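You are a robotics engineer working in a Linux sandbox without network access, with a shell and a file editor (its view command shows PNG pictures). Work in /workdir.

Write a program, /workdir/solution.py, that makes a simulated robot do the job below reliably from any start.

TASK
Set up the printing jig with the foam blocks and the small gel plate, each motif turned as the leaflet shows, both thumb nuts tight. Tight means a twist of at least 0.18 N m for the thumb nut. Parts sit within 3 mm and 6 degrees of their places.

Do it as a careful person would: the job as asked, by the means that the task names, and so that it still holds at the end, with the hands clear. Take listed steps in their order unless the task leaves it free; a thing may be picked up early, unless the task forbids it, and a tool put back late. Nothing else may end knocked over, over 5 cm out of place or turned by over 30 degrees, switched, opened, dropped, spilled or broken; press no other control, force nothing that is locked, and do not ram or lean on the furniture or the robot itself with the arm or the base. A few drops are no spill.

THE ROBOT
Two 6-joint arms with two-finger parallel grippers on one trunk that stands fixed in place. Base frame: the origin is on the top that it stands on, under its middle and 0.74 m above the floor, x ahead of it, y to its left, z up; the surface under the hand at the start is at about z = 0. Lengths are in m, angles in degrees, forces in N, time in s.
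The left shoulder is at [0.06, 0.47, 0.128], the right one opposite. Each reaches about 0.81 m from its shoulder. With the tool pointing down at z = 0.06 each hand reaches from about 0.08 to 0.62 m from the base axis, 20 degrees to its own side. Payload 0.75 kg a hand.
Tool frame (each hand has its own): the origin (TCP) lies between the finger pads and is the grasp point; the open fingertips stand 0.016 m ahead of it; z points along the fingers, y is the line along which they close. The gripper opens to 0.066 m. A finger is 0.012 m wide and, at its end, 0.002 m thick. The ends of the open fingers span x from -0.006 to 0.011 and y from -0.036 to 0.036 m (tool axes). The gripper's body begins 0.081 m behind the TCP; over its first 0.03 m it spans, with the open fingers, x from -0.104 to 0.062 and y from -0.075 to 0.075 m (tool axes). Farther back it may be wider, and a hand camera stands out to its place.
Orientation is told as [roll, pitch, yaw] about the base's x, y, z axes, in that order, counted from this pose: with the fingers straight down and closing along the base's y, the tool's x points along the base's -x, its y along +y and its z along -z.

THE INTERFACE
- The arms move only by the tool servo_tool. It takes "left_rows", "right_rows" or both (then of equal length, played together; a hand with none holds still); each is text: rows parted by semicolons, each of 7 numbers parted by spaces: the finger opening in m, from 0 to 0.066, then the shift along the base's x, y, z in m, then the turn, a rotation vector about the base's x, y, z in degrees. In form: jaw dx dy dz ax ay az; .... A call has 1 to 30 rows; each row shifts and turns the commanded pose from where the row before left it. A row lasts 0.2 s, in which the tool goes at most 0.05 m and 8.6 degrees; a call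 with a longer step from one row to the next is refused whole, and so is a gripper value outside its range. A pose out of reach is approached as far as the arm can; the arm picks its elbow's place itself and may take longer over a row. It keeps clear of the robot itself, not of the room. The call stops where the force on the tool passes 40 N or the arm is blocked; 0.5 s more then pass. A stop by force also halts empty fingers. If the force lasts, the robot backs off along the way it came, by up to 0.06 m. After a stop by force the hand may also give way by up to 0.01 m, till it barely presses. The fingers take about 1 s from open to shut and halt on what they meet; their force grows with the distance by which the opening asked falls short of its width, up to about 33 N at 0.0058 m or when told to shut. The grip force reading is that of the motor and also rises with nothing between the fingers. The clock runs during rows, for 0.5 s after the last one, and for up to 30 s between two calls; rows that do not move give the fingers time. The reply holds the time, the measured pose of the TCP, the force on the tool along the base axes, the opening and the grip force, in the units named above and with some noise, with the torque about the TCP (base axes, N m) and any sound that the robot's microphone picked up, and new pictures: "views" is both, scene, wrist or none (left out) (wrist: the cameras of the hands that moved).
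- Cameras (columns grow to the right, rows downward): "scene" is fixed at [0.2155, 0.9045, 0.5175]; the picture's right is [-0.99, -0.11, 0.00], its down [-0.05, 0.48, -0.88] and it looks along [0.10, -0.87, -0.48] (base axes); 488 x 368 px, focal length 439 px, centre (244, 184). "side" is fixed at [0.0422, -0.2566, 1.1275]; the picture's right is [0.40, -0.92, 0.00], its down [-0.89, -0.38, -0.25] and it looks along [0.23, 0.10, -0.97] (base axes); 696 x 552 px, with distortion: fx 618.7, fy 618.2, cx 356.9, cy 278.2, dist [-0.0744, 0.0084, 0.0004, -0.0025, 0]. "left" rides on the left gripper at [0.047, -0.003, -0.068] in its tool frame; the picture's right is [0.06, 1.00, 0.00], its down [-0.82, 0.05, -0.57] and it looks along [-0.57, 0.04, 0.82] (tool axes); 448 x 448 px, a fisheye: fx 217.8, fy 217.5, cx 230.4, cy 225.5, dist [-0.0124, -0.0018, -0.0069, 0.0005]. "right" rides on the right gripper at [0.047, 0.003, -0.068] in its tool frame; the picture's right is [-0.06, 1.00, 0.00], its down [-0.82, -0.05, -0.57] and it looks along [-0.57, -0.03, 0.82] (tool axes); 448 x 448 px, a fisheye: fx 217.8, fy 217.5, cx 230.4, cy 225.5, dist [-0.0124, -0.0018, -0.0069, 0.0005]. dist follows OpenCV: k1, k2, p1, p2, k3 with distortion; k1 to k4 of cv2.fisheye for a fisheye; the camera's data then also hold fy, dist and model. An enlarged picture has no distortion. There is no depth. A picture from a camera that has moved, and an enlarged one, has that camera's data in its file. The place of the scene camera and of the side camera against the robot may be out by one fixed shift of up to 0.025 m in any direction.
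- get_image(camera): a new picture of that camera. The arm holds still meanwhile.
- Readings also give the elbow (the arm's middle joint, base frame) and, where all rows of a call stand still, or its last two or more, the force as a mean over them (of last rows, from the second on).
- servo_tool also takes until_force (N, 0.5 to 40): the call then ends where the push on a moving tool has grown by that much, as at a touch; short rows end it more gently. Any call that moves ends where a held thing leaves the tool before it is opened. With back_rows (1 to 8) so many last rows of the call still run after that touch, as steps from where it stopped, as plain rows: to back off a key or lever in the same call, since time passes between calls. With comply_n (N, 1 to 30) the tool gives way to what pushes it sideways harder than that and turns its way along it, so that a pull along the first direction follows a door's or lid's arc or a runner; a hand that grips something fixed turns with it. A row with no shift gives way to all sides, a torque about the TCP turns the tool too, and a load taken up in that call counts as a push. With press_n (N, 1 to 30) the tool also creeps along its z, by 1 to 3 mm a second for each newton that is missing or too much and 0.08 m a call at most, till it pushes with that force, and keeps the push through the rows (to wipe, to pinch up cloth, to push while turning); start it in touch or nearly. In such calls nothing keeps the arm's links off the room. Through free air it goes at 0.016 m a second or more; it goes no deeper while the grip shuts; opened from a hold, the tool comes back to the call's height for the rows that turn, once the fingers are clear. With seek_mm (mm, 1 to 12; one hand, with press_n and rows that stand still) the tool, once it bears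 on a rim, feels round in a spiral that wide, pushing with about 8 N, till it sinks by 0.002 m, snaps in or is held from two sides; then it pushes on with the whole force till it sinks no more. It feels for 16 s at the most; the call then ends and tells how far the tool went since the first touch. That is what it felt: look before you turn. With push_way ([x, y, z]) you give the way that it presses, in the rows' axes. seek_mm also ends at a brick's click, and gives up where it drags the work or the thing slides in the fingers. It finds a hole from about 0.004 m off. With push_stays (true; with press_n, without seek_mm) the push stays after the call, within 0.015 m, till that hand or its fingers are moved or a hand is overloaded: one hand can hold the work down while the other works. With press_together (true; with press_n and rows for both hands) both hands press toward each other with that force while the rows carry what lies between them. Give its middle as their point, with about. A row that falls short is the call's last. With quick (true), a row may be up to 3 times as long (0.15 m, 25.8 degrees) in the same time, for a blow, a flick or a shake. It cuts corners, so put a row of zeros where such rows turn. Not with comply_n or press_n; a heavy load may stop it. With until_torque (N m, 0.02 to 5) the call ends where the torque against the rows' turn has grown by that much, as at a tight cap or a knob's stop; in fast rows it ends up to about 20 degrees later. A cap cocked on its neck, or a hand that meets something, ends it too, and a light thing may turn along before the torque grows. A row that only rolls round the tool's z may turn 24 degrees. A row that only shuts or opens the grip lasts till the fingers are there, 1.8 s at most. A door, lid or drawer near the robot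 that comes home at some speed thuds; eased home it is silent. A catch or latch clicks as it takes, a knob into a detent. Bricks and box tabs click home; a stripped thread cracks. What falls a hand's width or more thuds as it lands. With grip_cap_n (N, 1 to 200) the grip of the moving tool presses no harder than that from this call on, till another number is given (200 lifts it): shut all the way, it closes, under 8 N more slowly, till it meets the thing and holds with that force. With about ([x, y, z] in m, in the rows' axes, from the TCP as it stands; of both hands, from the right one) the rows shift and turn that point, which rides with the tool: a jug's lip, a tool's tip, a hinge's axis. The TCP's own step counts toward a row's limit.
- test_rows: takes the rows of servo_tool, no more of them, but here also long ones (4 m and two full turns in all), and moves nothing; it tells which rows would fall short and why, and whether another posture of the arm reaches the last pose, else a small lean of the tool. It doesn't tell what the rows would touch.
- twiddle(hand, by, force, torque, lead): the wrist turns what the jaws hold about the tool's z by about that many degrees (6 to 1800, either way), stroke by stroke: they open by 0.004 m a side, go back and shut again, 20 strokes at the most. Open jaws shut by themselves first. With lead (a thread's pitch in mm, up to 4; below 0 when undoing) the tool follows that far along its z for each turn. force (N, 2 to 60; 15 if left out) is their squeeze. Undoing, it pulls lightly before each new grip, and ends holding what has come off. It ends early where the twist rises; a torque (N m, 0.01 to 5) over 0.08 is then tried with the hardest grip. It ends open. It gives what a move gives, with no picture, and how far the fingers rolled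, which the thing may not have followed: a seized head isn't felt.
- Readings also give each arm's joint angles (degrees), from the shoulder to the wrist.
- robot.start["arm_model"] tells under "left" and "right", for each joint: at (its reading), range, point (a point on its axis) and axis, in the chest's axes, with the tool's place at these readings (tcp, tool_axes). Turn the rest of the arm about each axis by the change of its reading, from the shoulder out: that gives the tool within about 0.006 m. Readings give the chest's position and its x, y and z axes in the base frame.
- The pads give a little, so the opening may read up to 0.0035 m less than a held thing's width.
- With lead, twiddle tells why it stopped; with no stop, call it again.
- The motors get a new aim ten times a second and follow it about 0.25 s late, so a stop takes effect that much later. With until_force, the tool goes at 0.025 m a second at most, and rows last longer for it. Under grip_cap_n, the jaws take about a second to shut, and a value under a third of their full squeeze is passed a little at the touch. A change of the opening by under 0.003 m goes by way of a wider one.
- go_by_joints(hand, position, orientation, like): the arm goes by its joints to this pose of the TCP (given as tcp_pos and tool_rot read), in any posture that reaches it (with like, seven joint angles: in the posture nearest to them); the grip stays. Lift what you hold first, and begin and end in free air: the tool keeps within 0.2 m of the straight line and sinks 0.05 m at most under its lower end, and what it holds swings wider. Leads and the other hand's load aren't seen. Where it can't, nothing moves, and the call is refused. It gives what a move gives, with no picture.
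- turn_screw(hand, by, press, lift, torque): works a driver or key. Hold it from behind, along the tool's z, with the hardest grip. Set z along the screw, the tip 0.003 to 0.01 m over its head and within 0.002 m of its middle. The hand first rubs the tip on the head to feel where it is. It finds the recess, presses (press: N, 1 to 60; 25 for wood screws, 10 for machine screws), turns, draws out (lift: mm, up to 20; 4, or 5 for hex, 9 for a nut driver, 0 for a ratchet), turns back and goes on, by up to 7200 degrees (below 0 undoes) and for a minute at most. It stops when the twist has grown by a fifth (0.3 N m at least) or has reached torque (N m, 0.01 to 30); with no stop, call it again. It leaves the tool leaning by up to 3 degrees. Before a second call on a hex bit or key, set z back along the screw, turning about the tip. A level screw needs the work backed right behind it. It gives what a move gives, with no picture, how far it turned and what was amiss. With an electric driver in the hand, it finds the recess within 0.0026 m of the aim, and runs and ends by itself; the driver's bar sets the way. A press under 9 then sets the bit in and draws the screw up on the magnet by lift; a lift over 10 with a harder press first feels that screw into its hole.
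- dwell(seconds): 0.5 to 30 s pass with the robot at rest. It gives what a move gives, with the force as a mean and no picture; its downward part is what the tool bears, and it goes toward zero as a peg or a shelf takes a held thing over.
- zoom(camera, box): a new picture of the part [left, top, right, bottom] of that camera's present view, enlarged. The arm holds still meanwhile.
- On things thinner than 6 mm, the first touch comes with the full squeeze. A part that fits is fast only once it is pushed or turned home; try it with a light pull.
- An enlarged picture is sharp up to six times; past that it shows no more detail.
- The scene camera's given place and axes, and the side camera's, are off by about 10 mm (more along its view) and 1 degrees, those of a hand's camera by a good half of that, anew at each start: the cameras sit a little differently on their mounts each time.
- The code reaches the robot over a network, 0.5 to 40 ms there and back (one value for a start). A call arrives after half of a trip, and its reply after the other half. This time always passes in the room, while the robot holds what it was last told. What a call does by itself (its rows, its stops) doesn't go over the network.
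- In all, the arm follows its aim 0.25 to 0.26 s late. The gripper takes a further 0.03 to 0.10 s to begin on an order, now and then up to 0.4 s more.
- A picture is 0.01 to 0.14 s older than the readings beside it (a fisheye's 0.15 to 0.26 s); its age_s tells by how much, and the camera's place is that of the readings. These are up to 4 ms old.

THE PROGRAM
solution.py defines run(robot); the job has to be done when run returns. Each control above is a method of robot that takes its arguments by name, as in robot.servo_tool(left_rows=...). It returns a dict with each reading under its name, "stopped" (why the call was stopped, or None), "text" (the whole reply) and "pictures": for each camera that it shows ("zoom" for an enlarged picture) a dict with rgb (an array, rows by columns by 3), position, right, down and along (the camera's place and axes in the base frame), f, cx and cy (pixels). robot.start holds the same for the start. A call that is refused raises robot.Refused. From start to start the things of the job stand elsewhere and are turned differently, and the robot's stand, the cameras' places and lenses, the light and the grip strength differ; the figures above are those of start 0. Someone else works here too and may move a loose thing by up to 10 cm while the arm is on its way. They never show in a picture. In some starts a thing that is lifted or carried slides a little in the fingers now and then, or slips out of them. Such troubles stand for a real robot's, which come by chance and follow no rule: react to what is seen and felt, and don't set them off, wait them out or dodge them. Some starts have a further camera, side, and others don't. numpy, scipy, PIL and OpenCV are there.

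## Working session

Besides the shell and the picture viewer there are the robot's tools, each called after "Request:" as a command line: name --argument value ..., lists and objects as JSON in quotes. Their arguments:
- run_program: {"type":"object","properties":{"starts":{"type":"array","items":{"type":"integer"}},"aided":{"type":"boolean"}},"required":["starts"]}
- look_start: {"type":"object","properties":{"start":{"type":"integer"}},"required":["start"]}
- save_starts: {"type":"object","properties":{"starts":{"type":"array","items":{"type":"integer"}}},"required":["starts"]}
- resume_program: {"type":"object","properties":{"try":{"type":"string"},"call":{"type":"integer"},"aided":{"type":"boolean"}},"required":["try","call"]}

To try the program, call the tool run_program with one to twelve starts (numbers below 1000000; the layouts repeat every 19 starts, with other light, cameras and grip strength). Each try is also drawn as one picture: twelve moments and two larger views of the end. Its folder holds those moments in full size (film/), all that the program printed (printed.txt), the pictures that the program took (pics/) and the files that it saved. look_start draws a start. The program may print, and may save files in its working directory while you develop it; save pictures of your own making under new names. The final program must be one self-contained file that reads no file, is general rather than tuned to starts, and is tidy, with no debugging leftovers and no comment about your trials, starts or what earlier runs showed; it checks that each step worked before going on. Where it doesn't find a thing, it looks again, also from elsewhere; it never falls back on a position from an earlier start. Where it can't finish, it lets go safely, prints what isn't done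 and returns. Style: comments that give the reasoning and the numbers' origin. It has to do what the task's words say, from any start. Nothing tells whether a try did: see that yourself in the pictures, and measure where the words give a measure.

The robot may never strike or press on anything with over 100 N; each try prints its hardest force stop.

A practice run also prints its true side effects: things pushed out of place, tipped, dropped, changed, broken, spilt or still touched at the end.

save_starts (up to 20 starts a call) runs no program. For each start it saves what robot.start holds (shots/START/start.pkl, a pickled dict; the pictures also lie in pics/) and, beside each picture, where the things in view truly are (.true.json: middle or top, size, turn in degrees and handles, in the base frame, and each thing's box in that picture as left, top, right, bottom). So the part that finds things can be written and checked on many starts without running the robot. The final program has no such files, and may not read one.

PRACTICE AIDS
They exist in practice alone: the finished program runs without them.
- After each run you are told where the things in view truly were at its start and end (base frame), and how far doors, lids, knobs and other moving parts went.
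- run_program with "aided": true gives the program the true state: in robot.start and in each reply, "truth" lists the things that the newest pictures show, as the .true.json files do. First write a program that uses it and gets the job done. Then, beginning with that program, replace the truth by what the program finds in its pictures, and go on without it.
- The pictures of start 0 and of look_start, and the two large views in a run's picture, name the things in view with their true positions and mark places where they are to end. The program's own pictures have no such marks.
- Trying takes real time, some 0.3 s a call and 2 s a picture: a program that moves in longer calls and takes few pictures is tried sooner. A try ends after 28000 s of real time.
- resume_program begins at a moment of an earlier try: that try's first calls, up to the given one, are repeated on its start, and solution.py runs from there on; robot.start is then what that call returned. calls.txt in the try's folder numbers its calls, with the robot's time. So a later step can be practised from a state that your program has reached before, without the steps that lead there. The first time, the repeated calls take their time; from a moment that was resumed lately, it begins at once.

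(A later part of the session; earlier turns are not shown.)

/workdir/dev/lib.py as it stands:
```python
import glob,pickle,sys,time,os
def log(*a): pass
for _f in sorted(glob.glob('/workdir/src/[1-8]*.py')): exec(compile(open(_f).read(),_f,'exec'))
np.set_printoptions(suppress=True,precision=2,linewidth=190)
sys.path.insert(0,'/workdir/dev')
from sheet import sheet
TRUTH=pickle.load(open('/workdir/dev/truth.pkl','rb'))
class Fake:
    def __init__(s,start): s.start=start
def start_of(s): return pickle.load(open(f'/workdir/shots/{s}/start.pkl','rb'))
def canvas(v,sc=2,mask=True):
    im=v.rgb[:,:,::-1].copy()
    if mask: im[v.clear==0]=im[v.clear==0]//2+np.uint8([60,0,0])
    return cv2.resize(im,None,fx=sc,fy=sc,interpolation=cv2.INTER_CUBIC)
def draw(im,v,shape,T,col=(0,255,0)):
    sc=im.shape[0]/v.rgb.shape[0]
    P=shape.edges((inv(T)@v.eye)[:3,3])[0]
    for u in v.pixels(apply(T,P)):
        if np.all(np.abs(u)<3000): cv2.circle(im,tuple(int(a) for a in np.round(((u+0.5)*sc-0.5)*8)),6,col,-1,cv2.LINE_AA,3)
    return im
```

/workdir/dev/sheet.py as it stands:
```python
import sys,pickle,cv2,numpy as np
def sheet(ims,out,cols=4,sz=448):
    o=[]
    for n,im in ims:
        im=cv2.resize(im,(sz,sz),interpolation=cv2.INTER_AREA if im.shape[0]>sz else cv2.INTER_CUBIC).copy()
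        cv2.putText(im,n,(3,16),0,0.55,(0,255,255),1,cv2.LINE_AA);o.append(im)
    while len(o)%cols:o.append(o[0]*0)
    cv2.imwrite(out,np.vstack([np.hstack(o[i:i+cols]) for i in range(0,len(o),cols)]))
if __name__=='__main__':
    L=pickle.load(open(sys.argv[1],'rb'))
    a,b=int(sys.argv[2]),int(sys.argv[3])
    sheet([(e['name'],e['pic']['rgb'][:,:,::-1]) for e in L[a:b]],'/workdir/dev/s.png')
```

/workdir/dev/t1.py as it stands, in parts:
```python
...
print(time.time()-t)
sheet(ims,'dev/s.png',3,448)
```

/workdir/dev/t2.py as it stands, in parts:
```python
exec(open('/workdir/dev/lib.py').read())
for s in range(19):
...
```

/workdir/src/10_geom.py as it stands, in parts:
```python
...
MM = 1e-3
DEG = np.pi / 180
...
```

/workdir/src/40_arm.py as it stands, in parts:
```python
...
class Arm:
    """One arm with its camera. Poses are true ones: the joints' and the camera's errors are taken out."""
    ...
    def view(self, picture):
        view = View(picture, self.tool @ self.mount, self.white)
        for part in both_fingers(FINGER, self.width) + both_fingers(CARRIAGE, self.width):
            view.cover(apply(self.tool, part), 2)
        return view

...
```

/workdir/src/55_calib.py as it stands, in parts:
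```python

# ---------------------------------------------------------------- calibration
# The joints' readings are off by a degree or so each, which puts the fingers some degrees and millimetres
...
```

Request:
run_program --starts '[0,1,2,3,4,7,8,9,11,12,13,14]'

```text
start 0: the program crashed; ended at 6 s after 3 calls; force stops 0; side effects: none; picture: runs/010_start0/film.png
truly, at the start (base frame, m): printing jig middle [0.3, -0.103, 0.025], turned -177.0 degrees; pink heart block middle [0.427, 0.321, 0.017], turned -86.0 degrees; green tree block middle [0.175, 0.126, 0.013], turned -61.0 degrees; yellow house block middle [0.466, 0.013, 0.017], turned -150.0 degrees; blue fish block middle [0.51, 0.285, 0.017], turned 111.0 degrees; purple moon block middle [0.24, 0.208, 0.017], turned -34.0 degrees; orange boat block middle [0.4, 0.162, 0.017], turned -149.0 degrees; black lock bar middle [0.279, 0.354, 0.016], turned 100.0 degrees; small gel plate middle [0.358, 0.436, 0.015], turned -78.0 degrees; red paper frame middle [0.28, -0.363, 0.025], turned -175.0 degrees; thumb nut middle [0.501, -0.53, 0.012], turned 6.0 degrees; thumb nut middle [0.505, -0.304, 0.014], turned 75.0 degrees; white work board middle [0.473, -0.048, 0.007], turned -90.0 degrees; leaflet middle [0.622, -0.048, 0.139], turned -90.0 degrees
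truly, at the end (base frame, m): printing jig middle [0.3, -0.103, 0.025], turned -177.0 degrees; pink heart block middle [0.427, 0.321, 0.017], turned -86.0 degrees; green tree block middle [0.175, 0.126, 0.013], turned -61.0 degrees; yellow house block middle [0.466, 0.013, 0.017], turned -150.0 degrees; blue fish block middle [0.51, 0.285, 0.017], turned 111.0 degrees; purple moon block middle [0.24, 0.208, 0.017], turned -34.0 degrees; orange boat block middle [0.4, 0.162, 0.017], turned -149.0 degrees; black lock bar middle [0.279, 0.354, 0.016], turned 100.0 degrees; small gel plate middle [0.358, 0.436, 0.015], turned -78.0 degrees; red paper frame middle [0.28, -0.363, 0.025], turned -175.0 degrees; thumb nut middle [0.501, -0.53, 0.012], turned 6.0 degrees; thumb nut middle [0.505, -0.304, 0.014], turned 75.0 degrees; white work board middle [0.473, -0.048, 0.007], turned -90.0 degrees; leaflet middle [0.622, -0.048, 0.139], turned -90.0 degrees
Traceback (most recent call last):
  File "solution.py", line 779, in run
    v = arm.look()
  File "solution.py", line 662, in look
    picture = self.note(self.robot.get_image(camera=self.hand))['pictures'][self.hand]
              ~~~~~~~~~^^^^^^^^^^^^^^^^^^^^^^^^^^^^^^^^^^^^^^^^
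  File "solution.py", line 555, in note
    R = Rotation.from_euler('xyz', reply[self.hand + '_tool_rot'], degrees=True).as_matrix() @ DOWN
                                   ~~~~~^^^^^^^^^^^^^^^^^^^^^^^^^
KeyError: 'left_tool_rot'

start 1: the program crashed; ended at 7 s after 3 calls; force stops 0; side effects: none; picture: runs/010_start1/film.png
truly, at the start (base frame, m): printing jig middle [0.314, 0.002, 0.025], turned -90.0 degrees; pink heart block middle [0.232, 0.377, 0.017], turned 7.0 degrees; green tree block middle [0.436, 0.361, 0.017], turned -131.0 degrees; yellow house block middle [0.397, 0.277, 0.017], turned -166.0 degrees; blue fish block middle [0.161, 0.12, 0.017], turned -59.0 degrees; purple moon block middle [0.391, 0.198, 0.017], turned -91.0 degrees; orange boat block middle [0.304, 0.16, 0.017], turned 177.0 degrees; black lock bar middle [0.157, 0.273, 0.016], turned 50.0 degrees; small gel plate middle [0.266, 0.508, 0.015], turned -161.0 degrees; red paper frame middle [0.289, -0.318, 0.025], turned 171.0 degrees; thumb nut middle [0.173, -0.162, 0.014], turned 127.0 degrees; thumb nut middle [0.285, -0.506, 0.008], turned 9.0 degrees; white work board middle [0.423, 0.002, 0.007], turned -90.0 degrees; leaflet middle [0.572, 0.002, 0.139], turned -90.0 degrees
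truly, at the end (base frame, m): printing jig middle [0.314, 0.002, 0.025], turned -90.0 degrees; pink heart block middle [0.232, 0.377, 0.017], turned 7.0 degrees; green tree block middle [0.436, 0.361, 0.017], turned -131.0 degrees; yellow house block middle [0.397, 0.277, 0.017], turned -166.0 degrees; blue fish block middle [0.161, 0.12, 0.017], turned -59.0 degrees; purple moon block middle [0.391, 0.198, 0.017], turned -91.0 degrees; orange boat block middle [0.304, 0.16, 0.017], turned 177.0 degrees; black lock bar middle [0.157, 0.273, 0.016], turned 50.0 degrees; small gel plate middle [0.266, 0.508, 0.015], turned -161.0 degrees; red paper frame middle [0.289, -0.318, 0.025], turned 171.0 degrees; thumb nut middle [0.173, -0.162, 0.014], turned 127.0 degrees; thumb nut middle [0.285, -0.506, 0.008], turned 9.0 degrees; white work board middle [0.423, 0.002, 0.007], turned -90.0 degrees; leaflet middle [0.572, 0.002, 0.139], turned -90.0 degrees
Traceback (most recent call last):
  File "solution.py", line 779, in run
    v = arm.look()
  File "solution.py", line 662, in look
    picture = self.note(self.robot.get_image(camera=self.hand))['pictures'][self.hand]
              ~~~~~~~~~^^^^^^^^^^^^^^^^^^^^^^^^^^^^^^^^^^^^^^^^
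  File "solution.py", line 555, in note
    R = Rotation.from_euler('xyz', reply[self.hand + '_tool_rot'], degrees=True).as_matrix() @ DOWN
                                   ~~~~~^^^^^^^^^^^^^^^^^^^^^^^^^
KeyError: 'left_tool_rot'

start 2: the program crashed; ended at 7 s after 3 calls; force stops 0; side effects: none; picture: runs/010_start2/film.png
truly, at the start (base frame, m): printing jig middle [0.346, -0.046, 0.025], turned -175.0 degrees; pink heart block middle [0.239, 0.282, 0.017], turned 115.0 degrees; green tree block middle [0.389, 0.333, 0.017], turned -148.0 degrees; yellow house block middle [0.511, 0.365, 0.017], turned 170.0 degrees; blue fish block middle [0.286, 0.167, 0.017], turned 151.0 degrees; purple moon block middle [0.319, 0.327, 0.017], turned -40.0 degrees; orange boat block middle [0.2, 0.171, 0.017], turned -106.0 degrees; black lock bar middle [0.41, 0.4, 0.016], turned -73.0 degrees; small gel plate middle [0.329, 0.48, 0.015], turned -86.0 degrees; red paper frame middle [0.318, -0.272, 0.023], turned 6.0 degrees; thumb nut middle [0.243, -0.415, 0.014], turned 119.0 degrees; thumb nut middle [0.511, -0.509, 0.008], turned 131.0 degrees; white work board middle [0.473, 0.002, 0.007], turned -90.0 degrees; leaflet middle [0.622, 0.002, 0.139], turned -90.0 degrees
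truly, at the end (base frame, m): printing jig middle [0.346, -0.046, 0.025], turned -175.0 degrees; pink heart block middle [0.239, 0.282, 0.017], turned 115.0 degrees; green tree block middle [0.389, 0.333, 0.017], turned -148.0 degrees; yellow house block middle [0.511, 0.365, 0.017], turned 170.0 degrees; blue fish block middle [0.286, 0.167, 0.017], turned 151.0 degrees; purple moon block middle [0.319, 0.327, 0.017], turned -40.0 degrees; orange boat block middle [0.2, 0.171, 0.017], turned -106.0 degrees; black lock bar middle [0.41, 0.4, 0.016], turned -73.0 degrees; small gel plate middle [0.329, 0.48, 0.015], turned -86.0 degrees; red paper frame middle [0.318, -0.272, 0.023], turned 6.0 degrees; thumb nut middle [0.243, -0.415, 0.014], turned 119.0 degrees; thumb nut middle [0.511, -0.509, 0.008], turned 131.0 degrees; white work board middle [0.473, 0.002, 0.007], turned -90.0 degrees; leaflet middle [0.622, 0.002, 0.139], turned -90.0 degrees
Traceback (most recent call last):
  File "solution.py", line 779, in run
    v = arm.look()
  File "solution.py", line 662, in look
    picture = self.note(self.robot.get_image(camera=self.hand))['pictures'][self.hand]
              ~~~~~~~~~^^^^^^^^^^^^^^^^^^^^^^^^^^^^^^^^^^^^^^^^
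  File "solution.py", line 555, in note
    R = Rotation.from_euler('xyz', reply[self.hand + '_tool_rot'], degrees=True).as_matrix() @ DOWN
                                   ~~~~~^^^^^^^^^^^^^^^^^^^^^^^^^
KeyError: 'left_tool_rot'

start 3: the program crashed; ended at 7 s after 3 calls; force stops 0; side effects: none; picture: runs/010_start3/film.png
truly, at the start (base frame, m): printing jig middle [0.379, -0.059, 0.025], turned -13.0 degrees; pink heart block middle [0.244, 0.132, 0.017], turned 87.0 degrees; green tree block middle [0.441, 0.14, 0.017], turned -76.0 degrees; yellow house block middle [0.504, 0.318, 0.017], turned -114.0 degrees; blue fish block middle [0.278, 0.303, 0.017], turned 138.0 degrees; purple moon block middle [0.316, 0.222, 0.017], turned 106.0 degrees; orange boat block middle [0.31, 0.146, 0.017], turned -158.0 degrees; black lock bar middle [0.377, 0.472, 0.01], turned 41.0 degrees; small gel plate middle [0.395, 0.343, 0.017], turned -113.0 degrees; red paper frame middle [0.384, -0.31, 0.027], turned -90.0 degrees; thumb nut middle [0.552, -0.289, 0.014], turned -5.0 degrees; thumb nut middle [0.308, -0.522, 0.008], turned 179.0 degrees; white work board middle [0.473, -0.048, 0.007], turned -90.0 degrees; leaflet middle [0.622, -0.048, 0.139], turned -90.0 degrees
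truly, at the end (base frame, m): printing jig middle [0.379, -0.059, 0.025], turned -13.0 degrees; pink heart block middle [0.244, 0.132, 0.017], turned 87.0 degrees; green tree block middle [0.441, 0.14, 0.017], turned -76.0 degrees; yellow house block middle [0.504, 0.318, 0.017], turned -114.0 degrees; blue fish block middle [0.278, 0.303, 0.017], turned 138.0 degrees; purple moon block middle [0.316, 0.222, 0.017], turned 106.0 degrees; orange boat block middle [0.31, 0.146, 0.017], turned -158.0 degrees; black lock bar middle [0.377, 0.472, 0.01], turned 41.0 degrees; small gel plate middle [0.395, 0.343, 0.017], turned -113.0 degrees; red paper frame middle [0.384, -0.31, 0.027], turned -90.0 degrees; thumb nut middle [0.552, -0.289, 0.014], turned -5.0 degrees; thumb nut middle [0.308, -0.522, 0.008], turned 179.0 degrees; white work board middle [0.473, -0.048, 0.007], turned -90.0 degrees; leaflet middle [0.622, -0.048, 0.139], turned -90.0 degrees
Traceback (most recent call last):
  File "solution.py", line 779, in run
    v = arm.look()
  File "solution.py", line 662, in look
    picture = self.note(self.robot.get_image(camera=self.hand))['pictures'][self.hand]
              ~~~~~~~~~^^^^^^^^^^^^^^^^^^^^^^^^^^^^^^^^^^^^^^^^
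  File "solution.py", line 555, in note
    R = Rotation.from_euler('xyz', reply[self.hand + '_tool_rot'], degrees=True).as_matrix() @ DOWN
                                   ~~~~~^^^^^^^^^^^^^^^^^^^^^^^^^
KeyError: 'left_tool_rot'

start 4: the program crashed; ended at 7 s after 3 calls; force stops 0; side effects: none; picture: runs/010_start4/film.png
truly, at the start (base frame, m): printing jig middle [0.234, -0.045, 0.025], turned 80.0 degrees; pink heart block middle [0.077, 0.088, 0.011], turned -120.0 degrees; green tree block middle [0.291, 0.19, 0.017], turned 72.0 degrees; yellow house block middle [0.486, 0.285, 0.017], turned 136.0 degrees; blue fish block middle [0.387, -0.147, 0.017], turned -162.0 degrees; purple moon block middle [0.248, 0.256, 0.017], turned -82.0 degrees; orange boat block middle [0.478, 0.039, 0.017], turned 16.0 degrees; black lock bar middle [0.375, 0.381, 0.016], turned 58.0 degrees; small gel plate middle [0.383, 0.29, 0.017], turned -87.0 degrees; red paper frame middle [0.288, -0.318, 0.027], turned -87.0 degrees; thumb nut middle [0.448, -0.468, 0.014], turned -40.0 degrees; thumb nut middle [0.505, -0.43, 0.014], turned -14.0 degrees; white work board middle [0.473, -0.048, 0.007], turned -90.0 degrees; leaflet middle [0.622, -0.048, 0.139], turned -90.0 degrees
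truly, at the end (base frame, m): printing jig middle [0.234, -0.045, 0.025], turned 80.0 degrees; pink heart block middle [0.077, 0.088, 0.011], turned -120.0 degrees; green tree block middle [0.291, 0.19, 0.017], turned 72.0 degrees; yellow house block middle [0.486, 0.285, 0.017], turned 136.0 degrees; blue fish block middle [0.387, -0.147, 0.017], turned -162.0 degrees; purple moon block middle [0.248, 0.256, 0.017], turned -82.0 degrees; orange boat block middle [0.478, 0.039, 0.017], turned 16.0 degrees; black lock bar middle [0.375, 0.381, 0.016], turned 58.0 degrees; small gel plate middle [0.383, 0.29, 0.017], turned -87.0 degrees; red paper frame middle [0.288, -0.318, 0.027], turned -87.0 degrees; thumb nut middle [0.448, -0.468, 0.014], turned -40.0 degrees; thumb nut middle [0.505, -0.43, 0.014], turned -14.0 degrees; white work board middle [0.473, -0.048, 0.007], turned -90.0 degrees; leaflet middle [0.622, -0.048, 0.139], turned -90.0 degrees
Traceback (most recent call last):
  File "solution.py", line 779, in run
    v = arm.look()
  File "solution.py", line 662, in look
    picture = self.note(self.robot.get_image(camera=self.hand))['pictures'][self.hand]
              ~~~~~~~~~^^^^^^^^^^^^^^^^^^^^^^^^^^^^^^^^^^^^^^^^
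  File "solution.py", line 555, in note
    R = Rotation.from_euler('xyz', reply[self.hand + '_tool_rot'], degrees=True).as_matrix() @ DOWN
                                   ~~~~~^^^^^^^^^^^^^^^^^^^^^^^^^
KeyError: 'left_tool_rot'

start 7: the program crashed; ended at 7 s after 3 calls; force stops 0; side effects: none; picture: runs/010_start7/film.png
truly, at the start (base frame, m): printing jig middle [0.336, -0.048, 0.025], turned -78.0 degrees; pink heart block middle [0.254, 0.275, 0.017], turned 14.0 degrees; green tree block middle [0.418, 0.127, 0.017], turned -82.0 degrees; yellow house block middle [0.474, 0.479, 0.011], turned 80.0 degrees; blue fish block middle [0.32, 0.31, 0.017], turned -52.0 degrees; purple moon block middle [0.204, 0.14, 0.017], turned -146.0 degrees; orange boat block middle [0.508, 0.205, 0.017], turned -141.0 degrees; black lock bar middle [0.321, 0.219, 0.016], turned 87.0 degrees; small gel plate middle [0.504, 0.354, 0.017], turned -165.0 degrees; red paper frame middle [0.353, -0.326, 0.023], turned -170.0 degrees; thumb nut middle [0.501, -0.549, 0.008], turned -26.0 degrees; thumb nut middle [0.516, -0.458, 0.014], turned -28.0 degrees; white work board middle [0.473, -0.048, 0.007], turned -90.0 degrees; leaflet middle [0.622, -0.048, 0.139], turned -90.0 degrees
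truly, at the end (base frame, m): printing jig middle [0.336, -0.048, 0.025], turned -78.0 degrees; pink heart block middle [0.254, 0.275, 0.017], turned 14.0 degrees; green tree block middle [0.418, 0.127, 0.017], turned -82.0 degrees; yellow house block middle [0.474, 0.479, 0.011], turned 80.0 degrees; blue fish block middle [0.32, 0.31, 0.017], turned -52.0 degrees; purple moon block middle [0.204, 0.14, 0.017], turned -146.0 degrees; orange boat block middle [0.508, 0.205, 0.017], turned -141.0 degrees; black lock bar middle [0.321, 0.219, 0.016], turned 87.0 degrees; small gel plate middle [0.504, 0.354, 0.017], turned -165.0 degrees; red paper frame middle [0.353, -0.326, 0.023], turned -170.0 degrees; thumb nut middle [0.501, -0.549, 0.008], turned -26.0 degrees; thumb nut middle [0.516, -0.458, 0.014], turned -28.0 degrees; white work board middle [0.473, -0.048, 0.007], turned -90.0 degrees; leaflet middle [0.622, -0.048, 0.139], turned -90.0 degrees
Traceback (most recent call last):
  File "solution.py", line 779, in run
    v = arm.look()
  File "solution.py", line 662, in look
    picture = self.note(self.robot.get_image(camera=self.hand))['pictures'][self.hand]
              ~~~~~~~~~^^^^^^^^^^^^^^^^^^^^^^^^^^^^^^^^^^^^^^^^
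  File "solution.py", line 555, in note
    R = Rotation.from_euler('xyz', reply[self.hand + '_tool_rot'], degrees=True).as_matrix() @ DOWN
                                   ~~~~~^^^^^^^^^^^^^^^^^^^^^^^^^
KeyError: 'left_tool_rot'

start 8: the program crashed; ended at 6 s after 3 calls; force stops 0; side effects: none; picture: runs/010_start8/film.png
truly, at the start (base frame, m): printing jig middle [0.288, -0.058, 0.025], turned 98.0 degrees; pink heart block middle [0.511, 0.289, 0.017], turned 113.0 degrees; green tree block middle [0.207, 0.227, 0.017], turned 97.0 degrees; yellow house block middle [0.413, 0.194, 0.017], turned -143.0 degrees; blue fish block middle [0.321, 0.217, 0.017], turned -93.0 degrees; purple moon block middle [0.242, 0.291, 0.017], turned 173.0 degrees; orange boat block middle [0.442, -0.104, 0.017], turned -6.0 degrees; black lock bar middle [0.268, 0.423, 0.015], turned 115.0 degrees; small gel plate middle [0.457, 0.367, 0.017], turned 78.0 degrees; red paper frame middle [0.384, -0.31, 0.027], turned -90.0 degrees; thumb nut middle [0.249, -0.276, 0.014], turned -26.0 degrees; thumb nut middle [0.448, -0.451, 0.014], turned -22.0 degrees; white work board middle [0.473, -0.048, 0.007], turned -90.0 degrees; leaflet middle [0.622, -0.048, 0.139], turned -90.0 degrees
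truly, at the end (base frame, m): printing jig middle [0.288, -0.058, 0.025], turned 98.0 degrees; pink heart block middle [0.511, 0.289, 0.017], turned 113.0 degrees; green tree block middle [0.207, 0.227, 0.017], turned 97.0 degrees; yellow house block middle [0.413, 0.194, 0.017], turned -143.0 degrees; blue fish block middle [0.321, 0.217, 0.017], turned -93.0 degrees; purple moon block middle [0.242, 0.291, 0.017], turned 173.0 degrees; orange boat block middle [0.442, -0.104, 0.017], turned -6.0 degrees; black lock bar middle [0.268, 0.423, 0.015], turned 115.0 degrees; small gel plate middle [0.457, 0.367, 0.017], turned 78.0 degrees; red paper frame middle [0.384, -0.31, 0.027], turned -90.0 degrees; thumb nut middle [0.249, -0.276, 0.014], turned -26.0 degrees; thumb nut middle [0.448, -0.451, 0.014], turned -22.0 degrees; white work board middle [0.473, -0.048, 0.007], turned -90.0 degrees; leaflet middle [0.622, -0.048, 0.139], turned -90.0 degrees
Traceback (most recent call last):
  File "solution.py", line 779, in run
    v = arm.look()
  File "solution.py", line 662, in look
    picture = self.note(self.robot.get_image(camera=self.hand))['pictures'][self.hand]
              ~~~~~~~~~^^^^^^^^^^^^^^^^^^^^^^^^^^^^^^^^^^^^^^^^
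  File "solution.py", line 555, in note
    R = Rotation.from_euler('xyz', reply[self.hand + '_tool_rot'], degrees=True).as_matrix() @ DOWN
                                   ~~~~~^^^^^^^^^^^^^^^^^^^^^^^^^
KeyError: 'left_tool_rot'

start 9: the program crashed; ended at 7 s after 3 calls; force stops 0; side effects: none; picture: runs/010_start9/film.png
truly, at the start (base frame, m): printing jig middle [0.211, -0.068, 0.025], turned -17.0 degrees; pink heart block middle [0.426, 0.073, 0.017], turned -166.0 degrees; green tree block middle [0.165, 0.123, 0.011], turned -83.0 degrees; yellow house block middle [0.308, 0.165, 0.017], turned 144.0 degrees; blue fish block middle [0.486, 0.358, 0.017], turned -14.0 degrees; purple moon block middle [0.279, 0.376, 0.017], turned 71.0 degrees; orange boat block middle [0.542, 0.208, 0.017], turned 31.0 degrees; black lock bar middle [0.478, 0.461, 0.01], turned 86.0 degrees; small gel plate middle [0.383, 0.332, 0.017], turned -71.0 degrees; red paper frame middle [0.384, -0.31, 0.027], turned -90.0 degrees; thumb nut middle [0.426, -0.161, 0.014], turned -150.0 degrees; thumb nut middle [0.305, -0.457, 0.014], turned 87.0 degrees; white work board middle [0.473, -0.048, 0.007], turned -90.0 degrees; leaflet middle [0.622, -0.048, 0.139], turned -90.0 degrees
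truly, at the end (base frame, m): printing jig middle [0.211, -0.068, 0.025], turned -17.0 degrees; pink heart block middle [0.426, 0.073, 0.017], turned -166.0 degrees; green tree block middle [0.165, 0.123, 0.011], turned -83.0 degrees; yellow house block middle [0.308, 0.165, 0.017], turned 144.0 degrees; blue fish block middle [0.486, 0.358, 0.017], turned -14.0 degrees; purple moon block middle [0.279, 0.376, 0.017], turned 71.0 degrees; orange boat block middle [0.542, 0.208, 0.017], turned 31.0 degrees; black lock bar middle [0.478, 0.461, 0.01], turned 86.0 degrees; small gel plate middle [0.383, 0.332, 0.017], turned -71.0 degrees; red paper frame middle [0.384, -0.31, 0.027], turned -90.0 degrees; thumb nut middle [0.426, -0.161, 0.014], turned -150.0 degrees; thumb nut middle [0.305, -0.457, 0.014], turned 87.0 degrees; white work board middle [0.473, -0.048, 0.007], turned -90.0 degrees; leaflet middle [0.622, -0.048, 0.139], turned -90.0 degrees
Traceback (most recent call last):
  File "solution.py", line 779, in run
    v = arm.look()
  File "solution.py", line 662, in look
    picture = self.note(self.robot.get_image(camera=self.hand))['pictures'][self.hand]
              ~~~~~~~~~^^^^^^^^^^^^^^^^^^^^^^^^^^^^^^^^^^^^^^^^
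  File "solution.py", line 555, in note
    R = Rotation.from_euler('xyz', reply[self.hand + '_tool_rot'], degrees=True).as_matrix() @ DOWN
                                   ~~~~~^^^^^^^^^^^^^^^^^^^^^^^^^
KeyError: 'left_tool_rot'

start 11: the program crashed; ended at 7 s after 3 calls; force stops 0; side effects: none; picture: runs/010_start11/film.png
truly, at the start (base frame, m): printing jig middle [0.293, -0.067, 0.025], turned -1.0 degrees; pink heart block middle [0.328, 0.262, 0.017], turned -126.0 degrees; green tree block middle [0.261, 0.308, 0.017], turned 33.0 degrees; yellow house block middle [0.522, 0.319, 0.017], turned 59.0 degrees; blue fish block middle [0.463, 0.127, 0.017], turned 3.0 degrees; purple moon block middle [0.444, 0.433, 0.014], turned 73.0 degrees; orange boat block middle [0.453, -0.107, 0.017], turned 56.0 degrees; black lock bar middle [0.249, 0.165, 0.016], turned 125.0 degrees; small gel plate middle [0.324, 0.074, 0.017], turned -85.0 degrees; red paper frame middle [0.384, -0.31, 0.027], turned -90.0 degrees; thumb nut middle [0.274, -0.449, 0.014], turned -16.0 degrees; thumb nut middle [0.486, -0.557, 0.008], turned -44.0 degrees; white work board middle [0.473, -0.048, 0.007], turned -90.0 degrees; leaflet middle [0.622, -0.048, 0.139], turned -90.0 degrees
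truly, at the end (base frame, m): printing jig middle [0.293, -0.067, 0.025], turned -1.0 degrees; pink heart block middle [0.328, 0.262, 0.017], turned -126.0 degrees; green tree block middle [0.261, 0.308, 0.017], turned 33.0 degrees; yellow house block middle [0.522, 0.319, 0.017], turned 59.0 degrees; blue fish block middle [0.463, 0.127, 0.017], turned 3.0 degrees; purple moon block middle [0.444, 0.433, 0.014], turned 73.0 degrees; orange boat block middle [0.453, -0.107, 0.017], turned 56.0 degrees; black lock bar middle [0.249, 0.165, 0.016], turned 125.0 degrees; small gel plate middle [0.324, 0.074, 0.017], turned -85.0 degrees; red paper frame middle [0.384, -0.31, 0.027], turned -90.0 degrees; thumb nut middle [0.274, -0.449, 0.014], turned -16.0 degrees; thumb nut middle [0.486, -0.557, 0.008], turned -44.0 degrees; white work board middle [0.473, -0.048, 0.007], turned -90.0 degrees; leaflet middle [0.622, -0.048, 0.139], turned -90.0 degrees
Traceback (most recent call last):
  File "solution.py", line 779, in run
    v = arm.look()
  File "solution.py", line 662, in look
    picture = self.note(self.robot.get_image(camera=self.hand))['pictures'][self.hand]
              ~~~~~~~~~^^^^^^^^^^^^^^^^^^^^^^^^^^^^^^^^^^^^^^^^
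  File "solution.py", line 555, in note
    R = Rotation.from_euler('xyz', reply[self.hand + '_tool_rot'], degrees=True).as_matrix() @ DOWN
                                   ~~~~~^^^^^^^^^^^^^^^^^^^^^^^^^
KeyError: 'left_tool_rot'

start 12: the program crashed; ended at 6 s after 3 calls; force stops 0; side effects: none; picture: runs/010_start12/film.png
truly, at the start (base frame, m): printing jig middle [0.249, 0.011, 0.025], turned 7.0 degrees; pink heart block middle [0.341, 0.226, 0.017], turned 85.0 degrees; green tree block middle [0.225, 0.37, 0.017], turned 75.0 degrees; yellow house block middle [0.192, 0.287, 0.017], turned -166.0 degrees; blue fish block middle [0.159, 0.222, 0.017], turned 127.0 degrees; purple moon block middle [0.389, 0.482, 0.014], turned 6.0 degrees; orange boat block middle [0.295, 0.478, 0.015], turned 57.0 degrees; black lock bar middle [0.357, 0.15, 0.016], turned -88.0 degrees; small gel plate middle [0.38, 0.335, 0.017], turned -78.0 degrees; red paper frame middle [0.179, -0.253, 0.019], turned -141.0 degrees; thumb nut middle [0.474, -0.412, 0.014], turned -39.0 degrees; thumb nut middle [0.454, -0.273, 0.014], turned 109.0 degrees; pink t-shirt middle [0.459, 0.752, 0.033]; folded teal t-shirt middle [0.242, 0.736, 0.03], turned -89.0 degrees
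truly, at the end (base frame, m): printing jig middle [0.249, 0.011, 0.025], turned 7.0 degrees; pink heart block middle [0.341, 0.226, 0.017], turned 85.0 degrees; green tree block middle [0.225, 0.37, 0.017], turned 75.0 degrees; yellow house block middle [0.192, 0.287, 0.017], turned -166.0 degrees; blue fish block middle [0.159, 0.222, 0.017], turned 127.0 degrees; purple moon block middle [0.389, 0.482, 0.014], turned 6.0 degrees; orange boat block middle [0.295, 0.478, 0.015], turned 57.0 degrees; black lock bar middle [0.357, 0.15, 0.016], turned -88.0 degrees; small gel plate middle [0.38, 0.335, 0.017], turned -78.0 degrees; red paper frame middle [0.179, -0.253, 0.019], turned -141.0 degrees; thumb nut middle [0.474, -0.412, 0.014], turned -39.0 degrees; thumb nut middle [0.454, -0.273, 0.014], turned 109.0 degrees; white work board middle [0.423, 0.002, 0.007], turned -90.0 degrees; leaflet middle [0.572, 0.002, 0.139], turned -90.0 degrees
Traceback (most recent call last):
  File "solution.py", line 779, in run
    v = arm.look()
  File "solution.py", line 662, in look
    picture = self.note(self.robot.get_image(camera=self.hand))['pictures'][self.hand]
              ~~~~~~~~~^^^^^^^^^^^^^^^^^^^^^^^^^^^^^^^^^^^^^^^^
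  File "solution.py", line 555, in note
    R = Rotation.from_euler('xyz', reply[self.hand + '_tool_rot'], degrees=True).as_matrix() @ DOWN
                                   ~~~~~^^^^^^^^^^^^^^^^^^^^^^^^^
KeyError: 'left_tool_rot'

start 13: the program crashed; ended at 7 s after 3 calls; force stops 0; side effects: none; picture: runs/010_start13/film.png
truly, at the start (base frame, m): printing jig middle [0.314, 0.002, 0.025], turned -90.0 degrees; pink heart block middle [0.31, 0.34, 0.017], turned 97.0 degrees; green tree block middle [0.228, 0.259, 0.017], turned 53.0 degrees; yellow house block middle [0.338, 0.262, 0.017], turned -175.0 degrees; blue fish block middle [0.172, 0.141, 0.017], turned 90.0 degrees; purple moon block middle [0.164, 0.06, 0.017], turned -68.0 degrees; orange boat block middle [0.195, 0.367, 0.017], turned -176.0 degrees; black lock bar middle [0.457, 0.463, 0.016], turned -168.0 degrees; small gel plate middle [0.304, 0.496, 0.015], turned -22.0 degrees; red paper frame middle [0.201, -0.273, 0.023], turned -145.0 degrees; thumb nut middle [0.43, -0.434, 0.014], turned -152.0 degrees; thumb nut middle [0.466, -0.341, 0.014], turned -90.0 degrees; white work board middle [0.423, 0.002, 0.007], turned -90.0 degrees; leaflet middle [0.572, 0.002, 0.139], turned -90.0 degrees
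truly, at the end (base frame, m): printing jig middle [0.314, 0.002, 0.025], turned -90.0 degrees; pink heart block middle [0.31, 0.34, 0.017], turned 97.0 degrees; green tree block middle [0.228, 0.259, 0.017], turned 53.0 degrees; yellow house block middle [0.338, 0.262, 0.017], turned -175.0 degrees; blue fish block middle [0.172, 0.141, 0.017], turned 90.0 degrees; purple moon block middle [0.164, 0.06, 0.017], turned -68.0 degrees; orange boat block middle [0.195, 0.367, 0.017], turned -176.0 degrees; black lock bar middle [0.457, 0.463, 0.016], turned -168.0 degrees; small gel plate middle [0.304, 0.496, 0.015], turned -22.0 degrees; red paper frame middle [0.201, -0.273, 0.023], turned -145.0 degrees; thumb nut middle [0.43, -0.434, 0.014], turned -152.0 degrees; thumb nut middle [0.466, -0.341, 0.014], turned -90.0 degrees; white work board middle [0.423, 0.002, 0.007], turned -90.0 degrees; leaflet middle [0.572, 0.002, 0.139], turned -90.0 degrees
Traceback (most recent call last):
  File "solution.py", line 779, in run
    v = arm.look()
  File "solution.py", line 662, in look
    picture = self.note(self.robot.get_image(camera=self.hand))['pictures'][self.hand]
              ~~~~~~~~~^^^^^^^^^^^^^^^^^^^^^^^^^^^^^^^^^^^^^^^^
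  File "solution.py", line 555, in note
    R = Rotation.from_euler('xyz', reply[self.hand + '_tool_rot'], degrees=True).as_matrix() @ DOWN
                                   ~~~~~^^^^^^^^^^^^^^^^^^^^^^^^^
KeyError: 'left_tool_rot'

start 14: the program crashed; ended at 7 s after 3 calls; force stops 0; side effects: none; picture: runs/010_start14/film.png
truly, at the start (base frame, m): printing jig middle [0.388, -0.001, 0.025], turned -71.0 degrees; pink heart block middle [0.42, 0.404, 0.017], turned 125.0 degrees; green tree block middle [0.219, 0.095, 0.017], turned 56.0 degrees; yellow house block middle [0.226, -0.023, 0.017], turned 85.0 degrees; blue fish block middle [0.362, 0.314, 0.017], turned -24.0 degrees; purple moon block middle [0.235, 0.308, 0.017], turned -103.0 degrees; orange boat block middle [0.225, 0.23, 0.017], turned 119.0 degrees; black lock bar middle [0.298, 0.349, 0.016], turned 177.0 degrees; small gel plate middle [0.385, 0.509, 0.014], turned 41.0 degrees; red paper frame middle [0.384, -0.26, 0.027], turned -90.0 degrees; thumb nut middle [0.557, -0.244, 0.014], turned 60.0 degrees; thumb nut middle [0.255, -0.41, 0.014], turned 11.0 degrees; white work board middle [0.473, 0.002, 0.007], turned -90.0 degrees; leaflet middle [0.622, 0.002, 0.139], turned -90.0 degrees
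truly, at the end (base frame, m): printing jig middle [0.388, -0.001, 0.025], turned -71.0 degrees; pink heart block middle [0.42, 0.404, 0.017], turned 125.0 degrees; green tree block middle [0.219, 0.095, 0.017], turned 56.0 degrees; yellow house block middle [0.226, -0.023, 0.017], turned 85.0 degrees; blue fish block middle [0.362, 0.314, 0.017], turned -24.0 degrees; purple moon block middle [0.235, 0.308, 0.017], turned -103.0 degrees; orange boat block middle [0.225, 0.23, 0.017], turned 119.0 degrees; black lock bar middle [0.298, 0.349, 0.016], turned 177.0 degrees; small gel plate middle [0.385, 0.509, 0.014], turned 41.0 degrees; red paper frame middle [0.384, -0.26, 0.027], turned -90.0 degrees; thumb nut middle [0.557, -0.244, 0.014], turned 60.0 degrees; thumb nut middle [0.255, -0.41, 0.014], turned 11.0 degrees; white work board middle [0.473, 0.002, 0.007], turned -90.0 degrees; leaflet middle [0.622, 0.002, 0.139], turned -90.0 degrees
Traceback (most recent call last):
  File "solution.py", line 779, in run
    v = arm.look()
  File "solution.py", line 662, in look
    picture = self.note(self.robot.get_image(camera=self.hand))['pictures'][self.hand]
              ~~~~~~~~~^^^^^^^^^^^^^^^^^^^^^^^^^^^^^^^^^^^^^^^^
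  File "solution.py", line 555, in note
    R = Rotation.from_euler('xyz', reply[self.hand + '_tool_rot'], degrees=True).as_matrix() @ DOWN
                                   ~~~~~^^^^^^^^^^^^^^^^^^^^^^^^^
KeyError: 'left_tool_rot'
```

Request:
run_program --starts '[12]'

```text
start 12: the program ran to its end; ended at 113 s after 48 calls; force stops 0; side effects: none; picture: runs/011_start12/film.png
truly, at the start (base frame, m): printing jig middle [0.249, 0.011, 0.025], turned 7.0 degrees; pink heart block middle [0.341, 0.226, 0.017], turned 85.0 degrees; green tree block middle [0.225, 0.37, 0.017], turned 75.0 degrees; yellow house block middle [0.192, 0.287, 0.017], turned -166.0 degrees; blue fish block middle [0.159, 0.222, 0.017], turned 127.0 degrees; purple moon block middle [0.389, 0.482, 0.014], turned 6.0 degrees; orange boat block middle [0.295, 0.478, 0.015], turned 57.0 degrees; black lock bar middle [0.357, 0.15, 0.016], turned -88.0 degrees; small gel plate middle [0.38, 0.335, 0.017], turned -78.0 degrees; red paper frame middle [0.179, -0.253, 0.019], turned -141.0 degrees; thumb nut middle [0.474, -0.412, 0.014], turned -39.0 degrees; thumb nut middle [0.454, -0.273, 0.014], turned 109.0 degrees; pink t-shirt middle [0.459, 0.752, 0.033]; folded teal t-shirt middle [0.242, 0.736, 0.03], turned -89.0 degrees
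truly, at the end (base frame, m): printing jig middle [0.249, 0.011, 0.025], turned 7.0 degrees; pink heart block middle [0.341, 0.226, 0.017], turned 85.0 degrees; green tree block middle [0.225, 0.37, 0.017], turned 75.0 degrees; yellow house block middle [0.192, 0.287, 0.017], turned -166.0 degrees; blue fish block middle [0.159, 0.222, 0.017], turned 127.0 degrees; purple moon block middle [0.389, 0.482, 0.014], turned 6.0 degrees; orange boat block middle [0.295, 0.478, 0.015], turned 57.0 degrees; black lock bar middle [0.357, 0.15, 0.016], turned -88.0 degrees; small gel plate middle [0.38, 0.335, 0.017], turned -78.0 degrees; red paper frame middle [0.179, -0.253, 0.019], turned -141.0 degrees; thumb nut middle [0.474, -0.412, 0.014], turned -39.0 degrees; thumb nut middle [0.454, -0.273, 0.014], turned 109.0 degrees; folded teal t-shirt middle [0.242, 0.736, 0.03], turned -89.0 degrees; pink t-shirt middle [0.459, 0.752, 0.033]
[0.9 0.7 1.5 0.9 1.2 0.6 0.7 0.8 0.7 0.8 0.9 1.4 0.8 1.4] [0.2428 0.0117 0.0279] 6.725722966806258
```

```bash
cd /workdir && cat >> dev/lib.py <<'E'
def load(run):
    L=[]
    with open(f'/workdir/runs/{run}/log.pkl','rb') as f:
        while True:
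            try: L.append(pickle.load(f))
            except EOFError: return L
def view_of(e,cal=None):
    hand,p,q,w,off,mount,white=e[3:10]
    a=Arm.__new__(Arm);a.hand,a.q,a.width,a.offsets,a.mount,a.white=hand,q,w,off,mount,white
    if cal: a.offsets,a.mount=cal
    v=a.view(dict(p,rgb=cv2.imdecode(p['rgb'],1)));v.arm=a;v.call=e[2];return v
def views(run): return [view_of(e) for e in load(run) if e[0]=='picture']
E
cat runs/011_start12/say.txt | tail -12; python3 - <<'E'
exec(open('/workdir/dev/lib.py').read())
L=load('011_start12')
D=np.array([e[3] for e in L if e[0]=='drift'])/np.repeat([DEG,MM],3);print(D.std(0),np.abs(D).max(0))
x=[e for e in L if e[0]=='calibration'][-1];print(x[3])
V=views('011_start12')
sheet([(str(i),canvas(v,1,False)) for i,v in enumerate(V)],'dev/s.png',6,250)
E
```

```text
[11 29s p5] jig 483 0.82
[13 34s p6] jig 489 0.80
[16 41s p7] jig 475 0.81
[16 41s p7] mis [0.78 0.44 1.32 0.77 0.81 0.74 1.01] [-0.    0.44 -0.13  4.31  0.1  -3.  ] [258.27  19.39  28.03] 8.38
[27 59s p12] jig 496 0.84
[29 65s p13] jig 460 0.83
[31 70s p14] jig 493 0.81
[33 77s p15] jig 466 0.83
[35 84s p16] jig 492 0.83
[37 89s p17] jig 496 0.85
[39 97s p18] jig 451 0.81
[39 97s p18] mis [0.86 0.74 1.49 0.95 1.24 0.64 0.7  0.81 0.71 0.83 0.94 1.36 0.76 1.4 ] [ 0.45  0.12 -0.46 -0.93  1.53 -2.02] [242.75  11.7   27.9 ] 6.73
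[0.04 0.05 0.04 0.46 0.43 0.21] [0.08 0.14 0.08 1.33 0.91 0.56]
[ 0.58  0.15 -0.1   0.1  -2.01  0.59 -0.34  4.32  0.11 -3.34  0.47 -0.14 -0.06  0.08  0.61  1.4   0.45  0.12 -0.46 -0.93  1.53 -2.02 -0.09 -0.15 -0.04  0.45  0.15  1.22]
```

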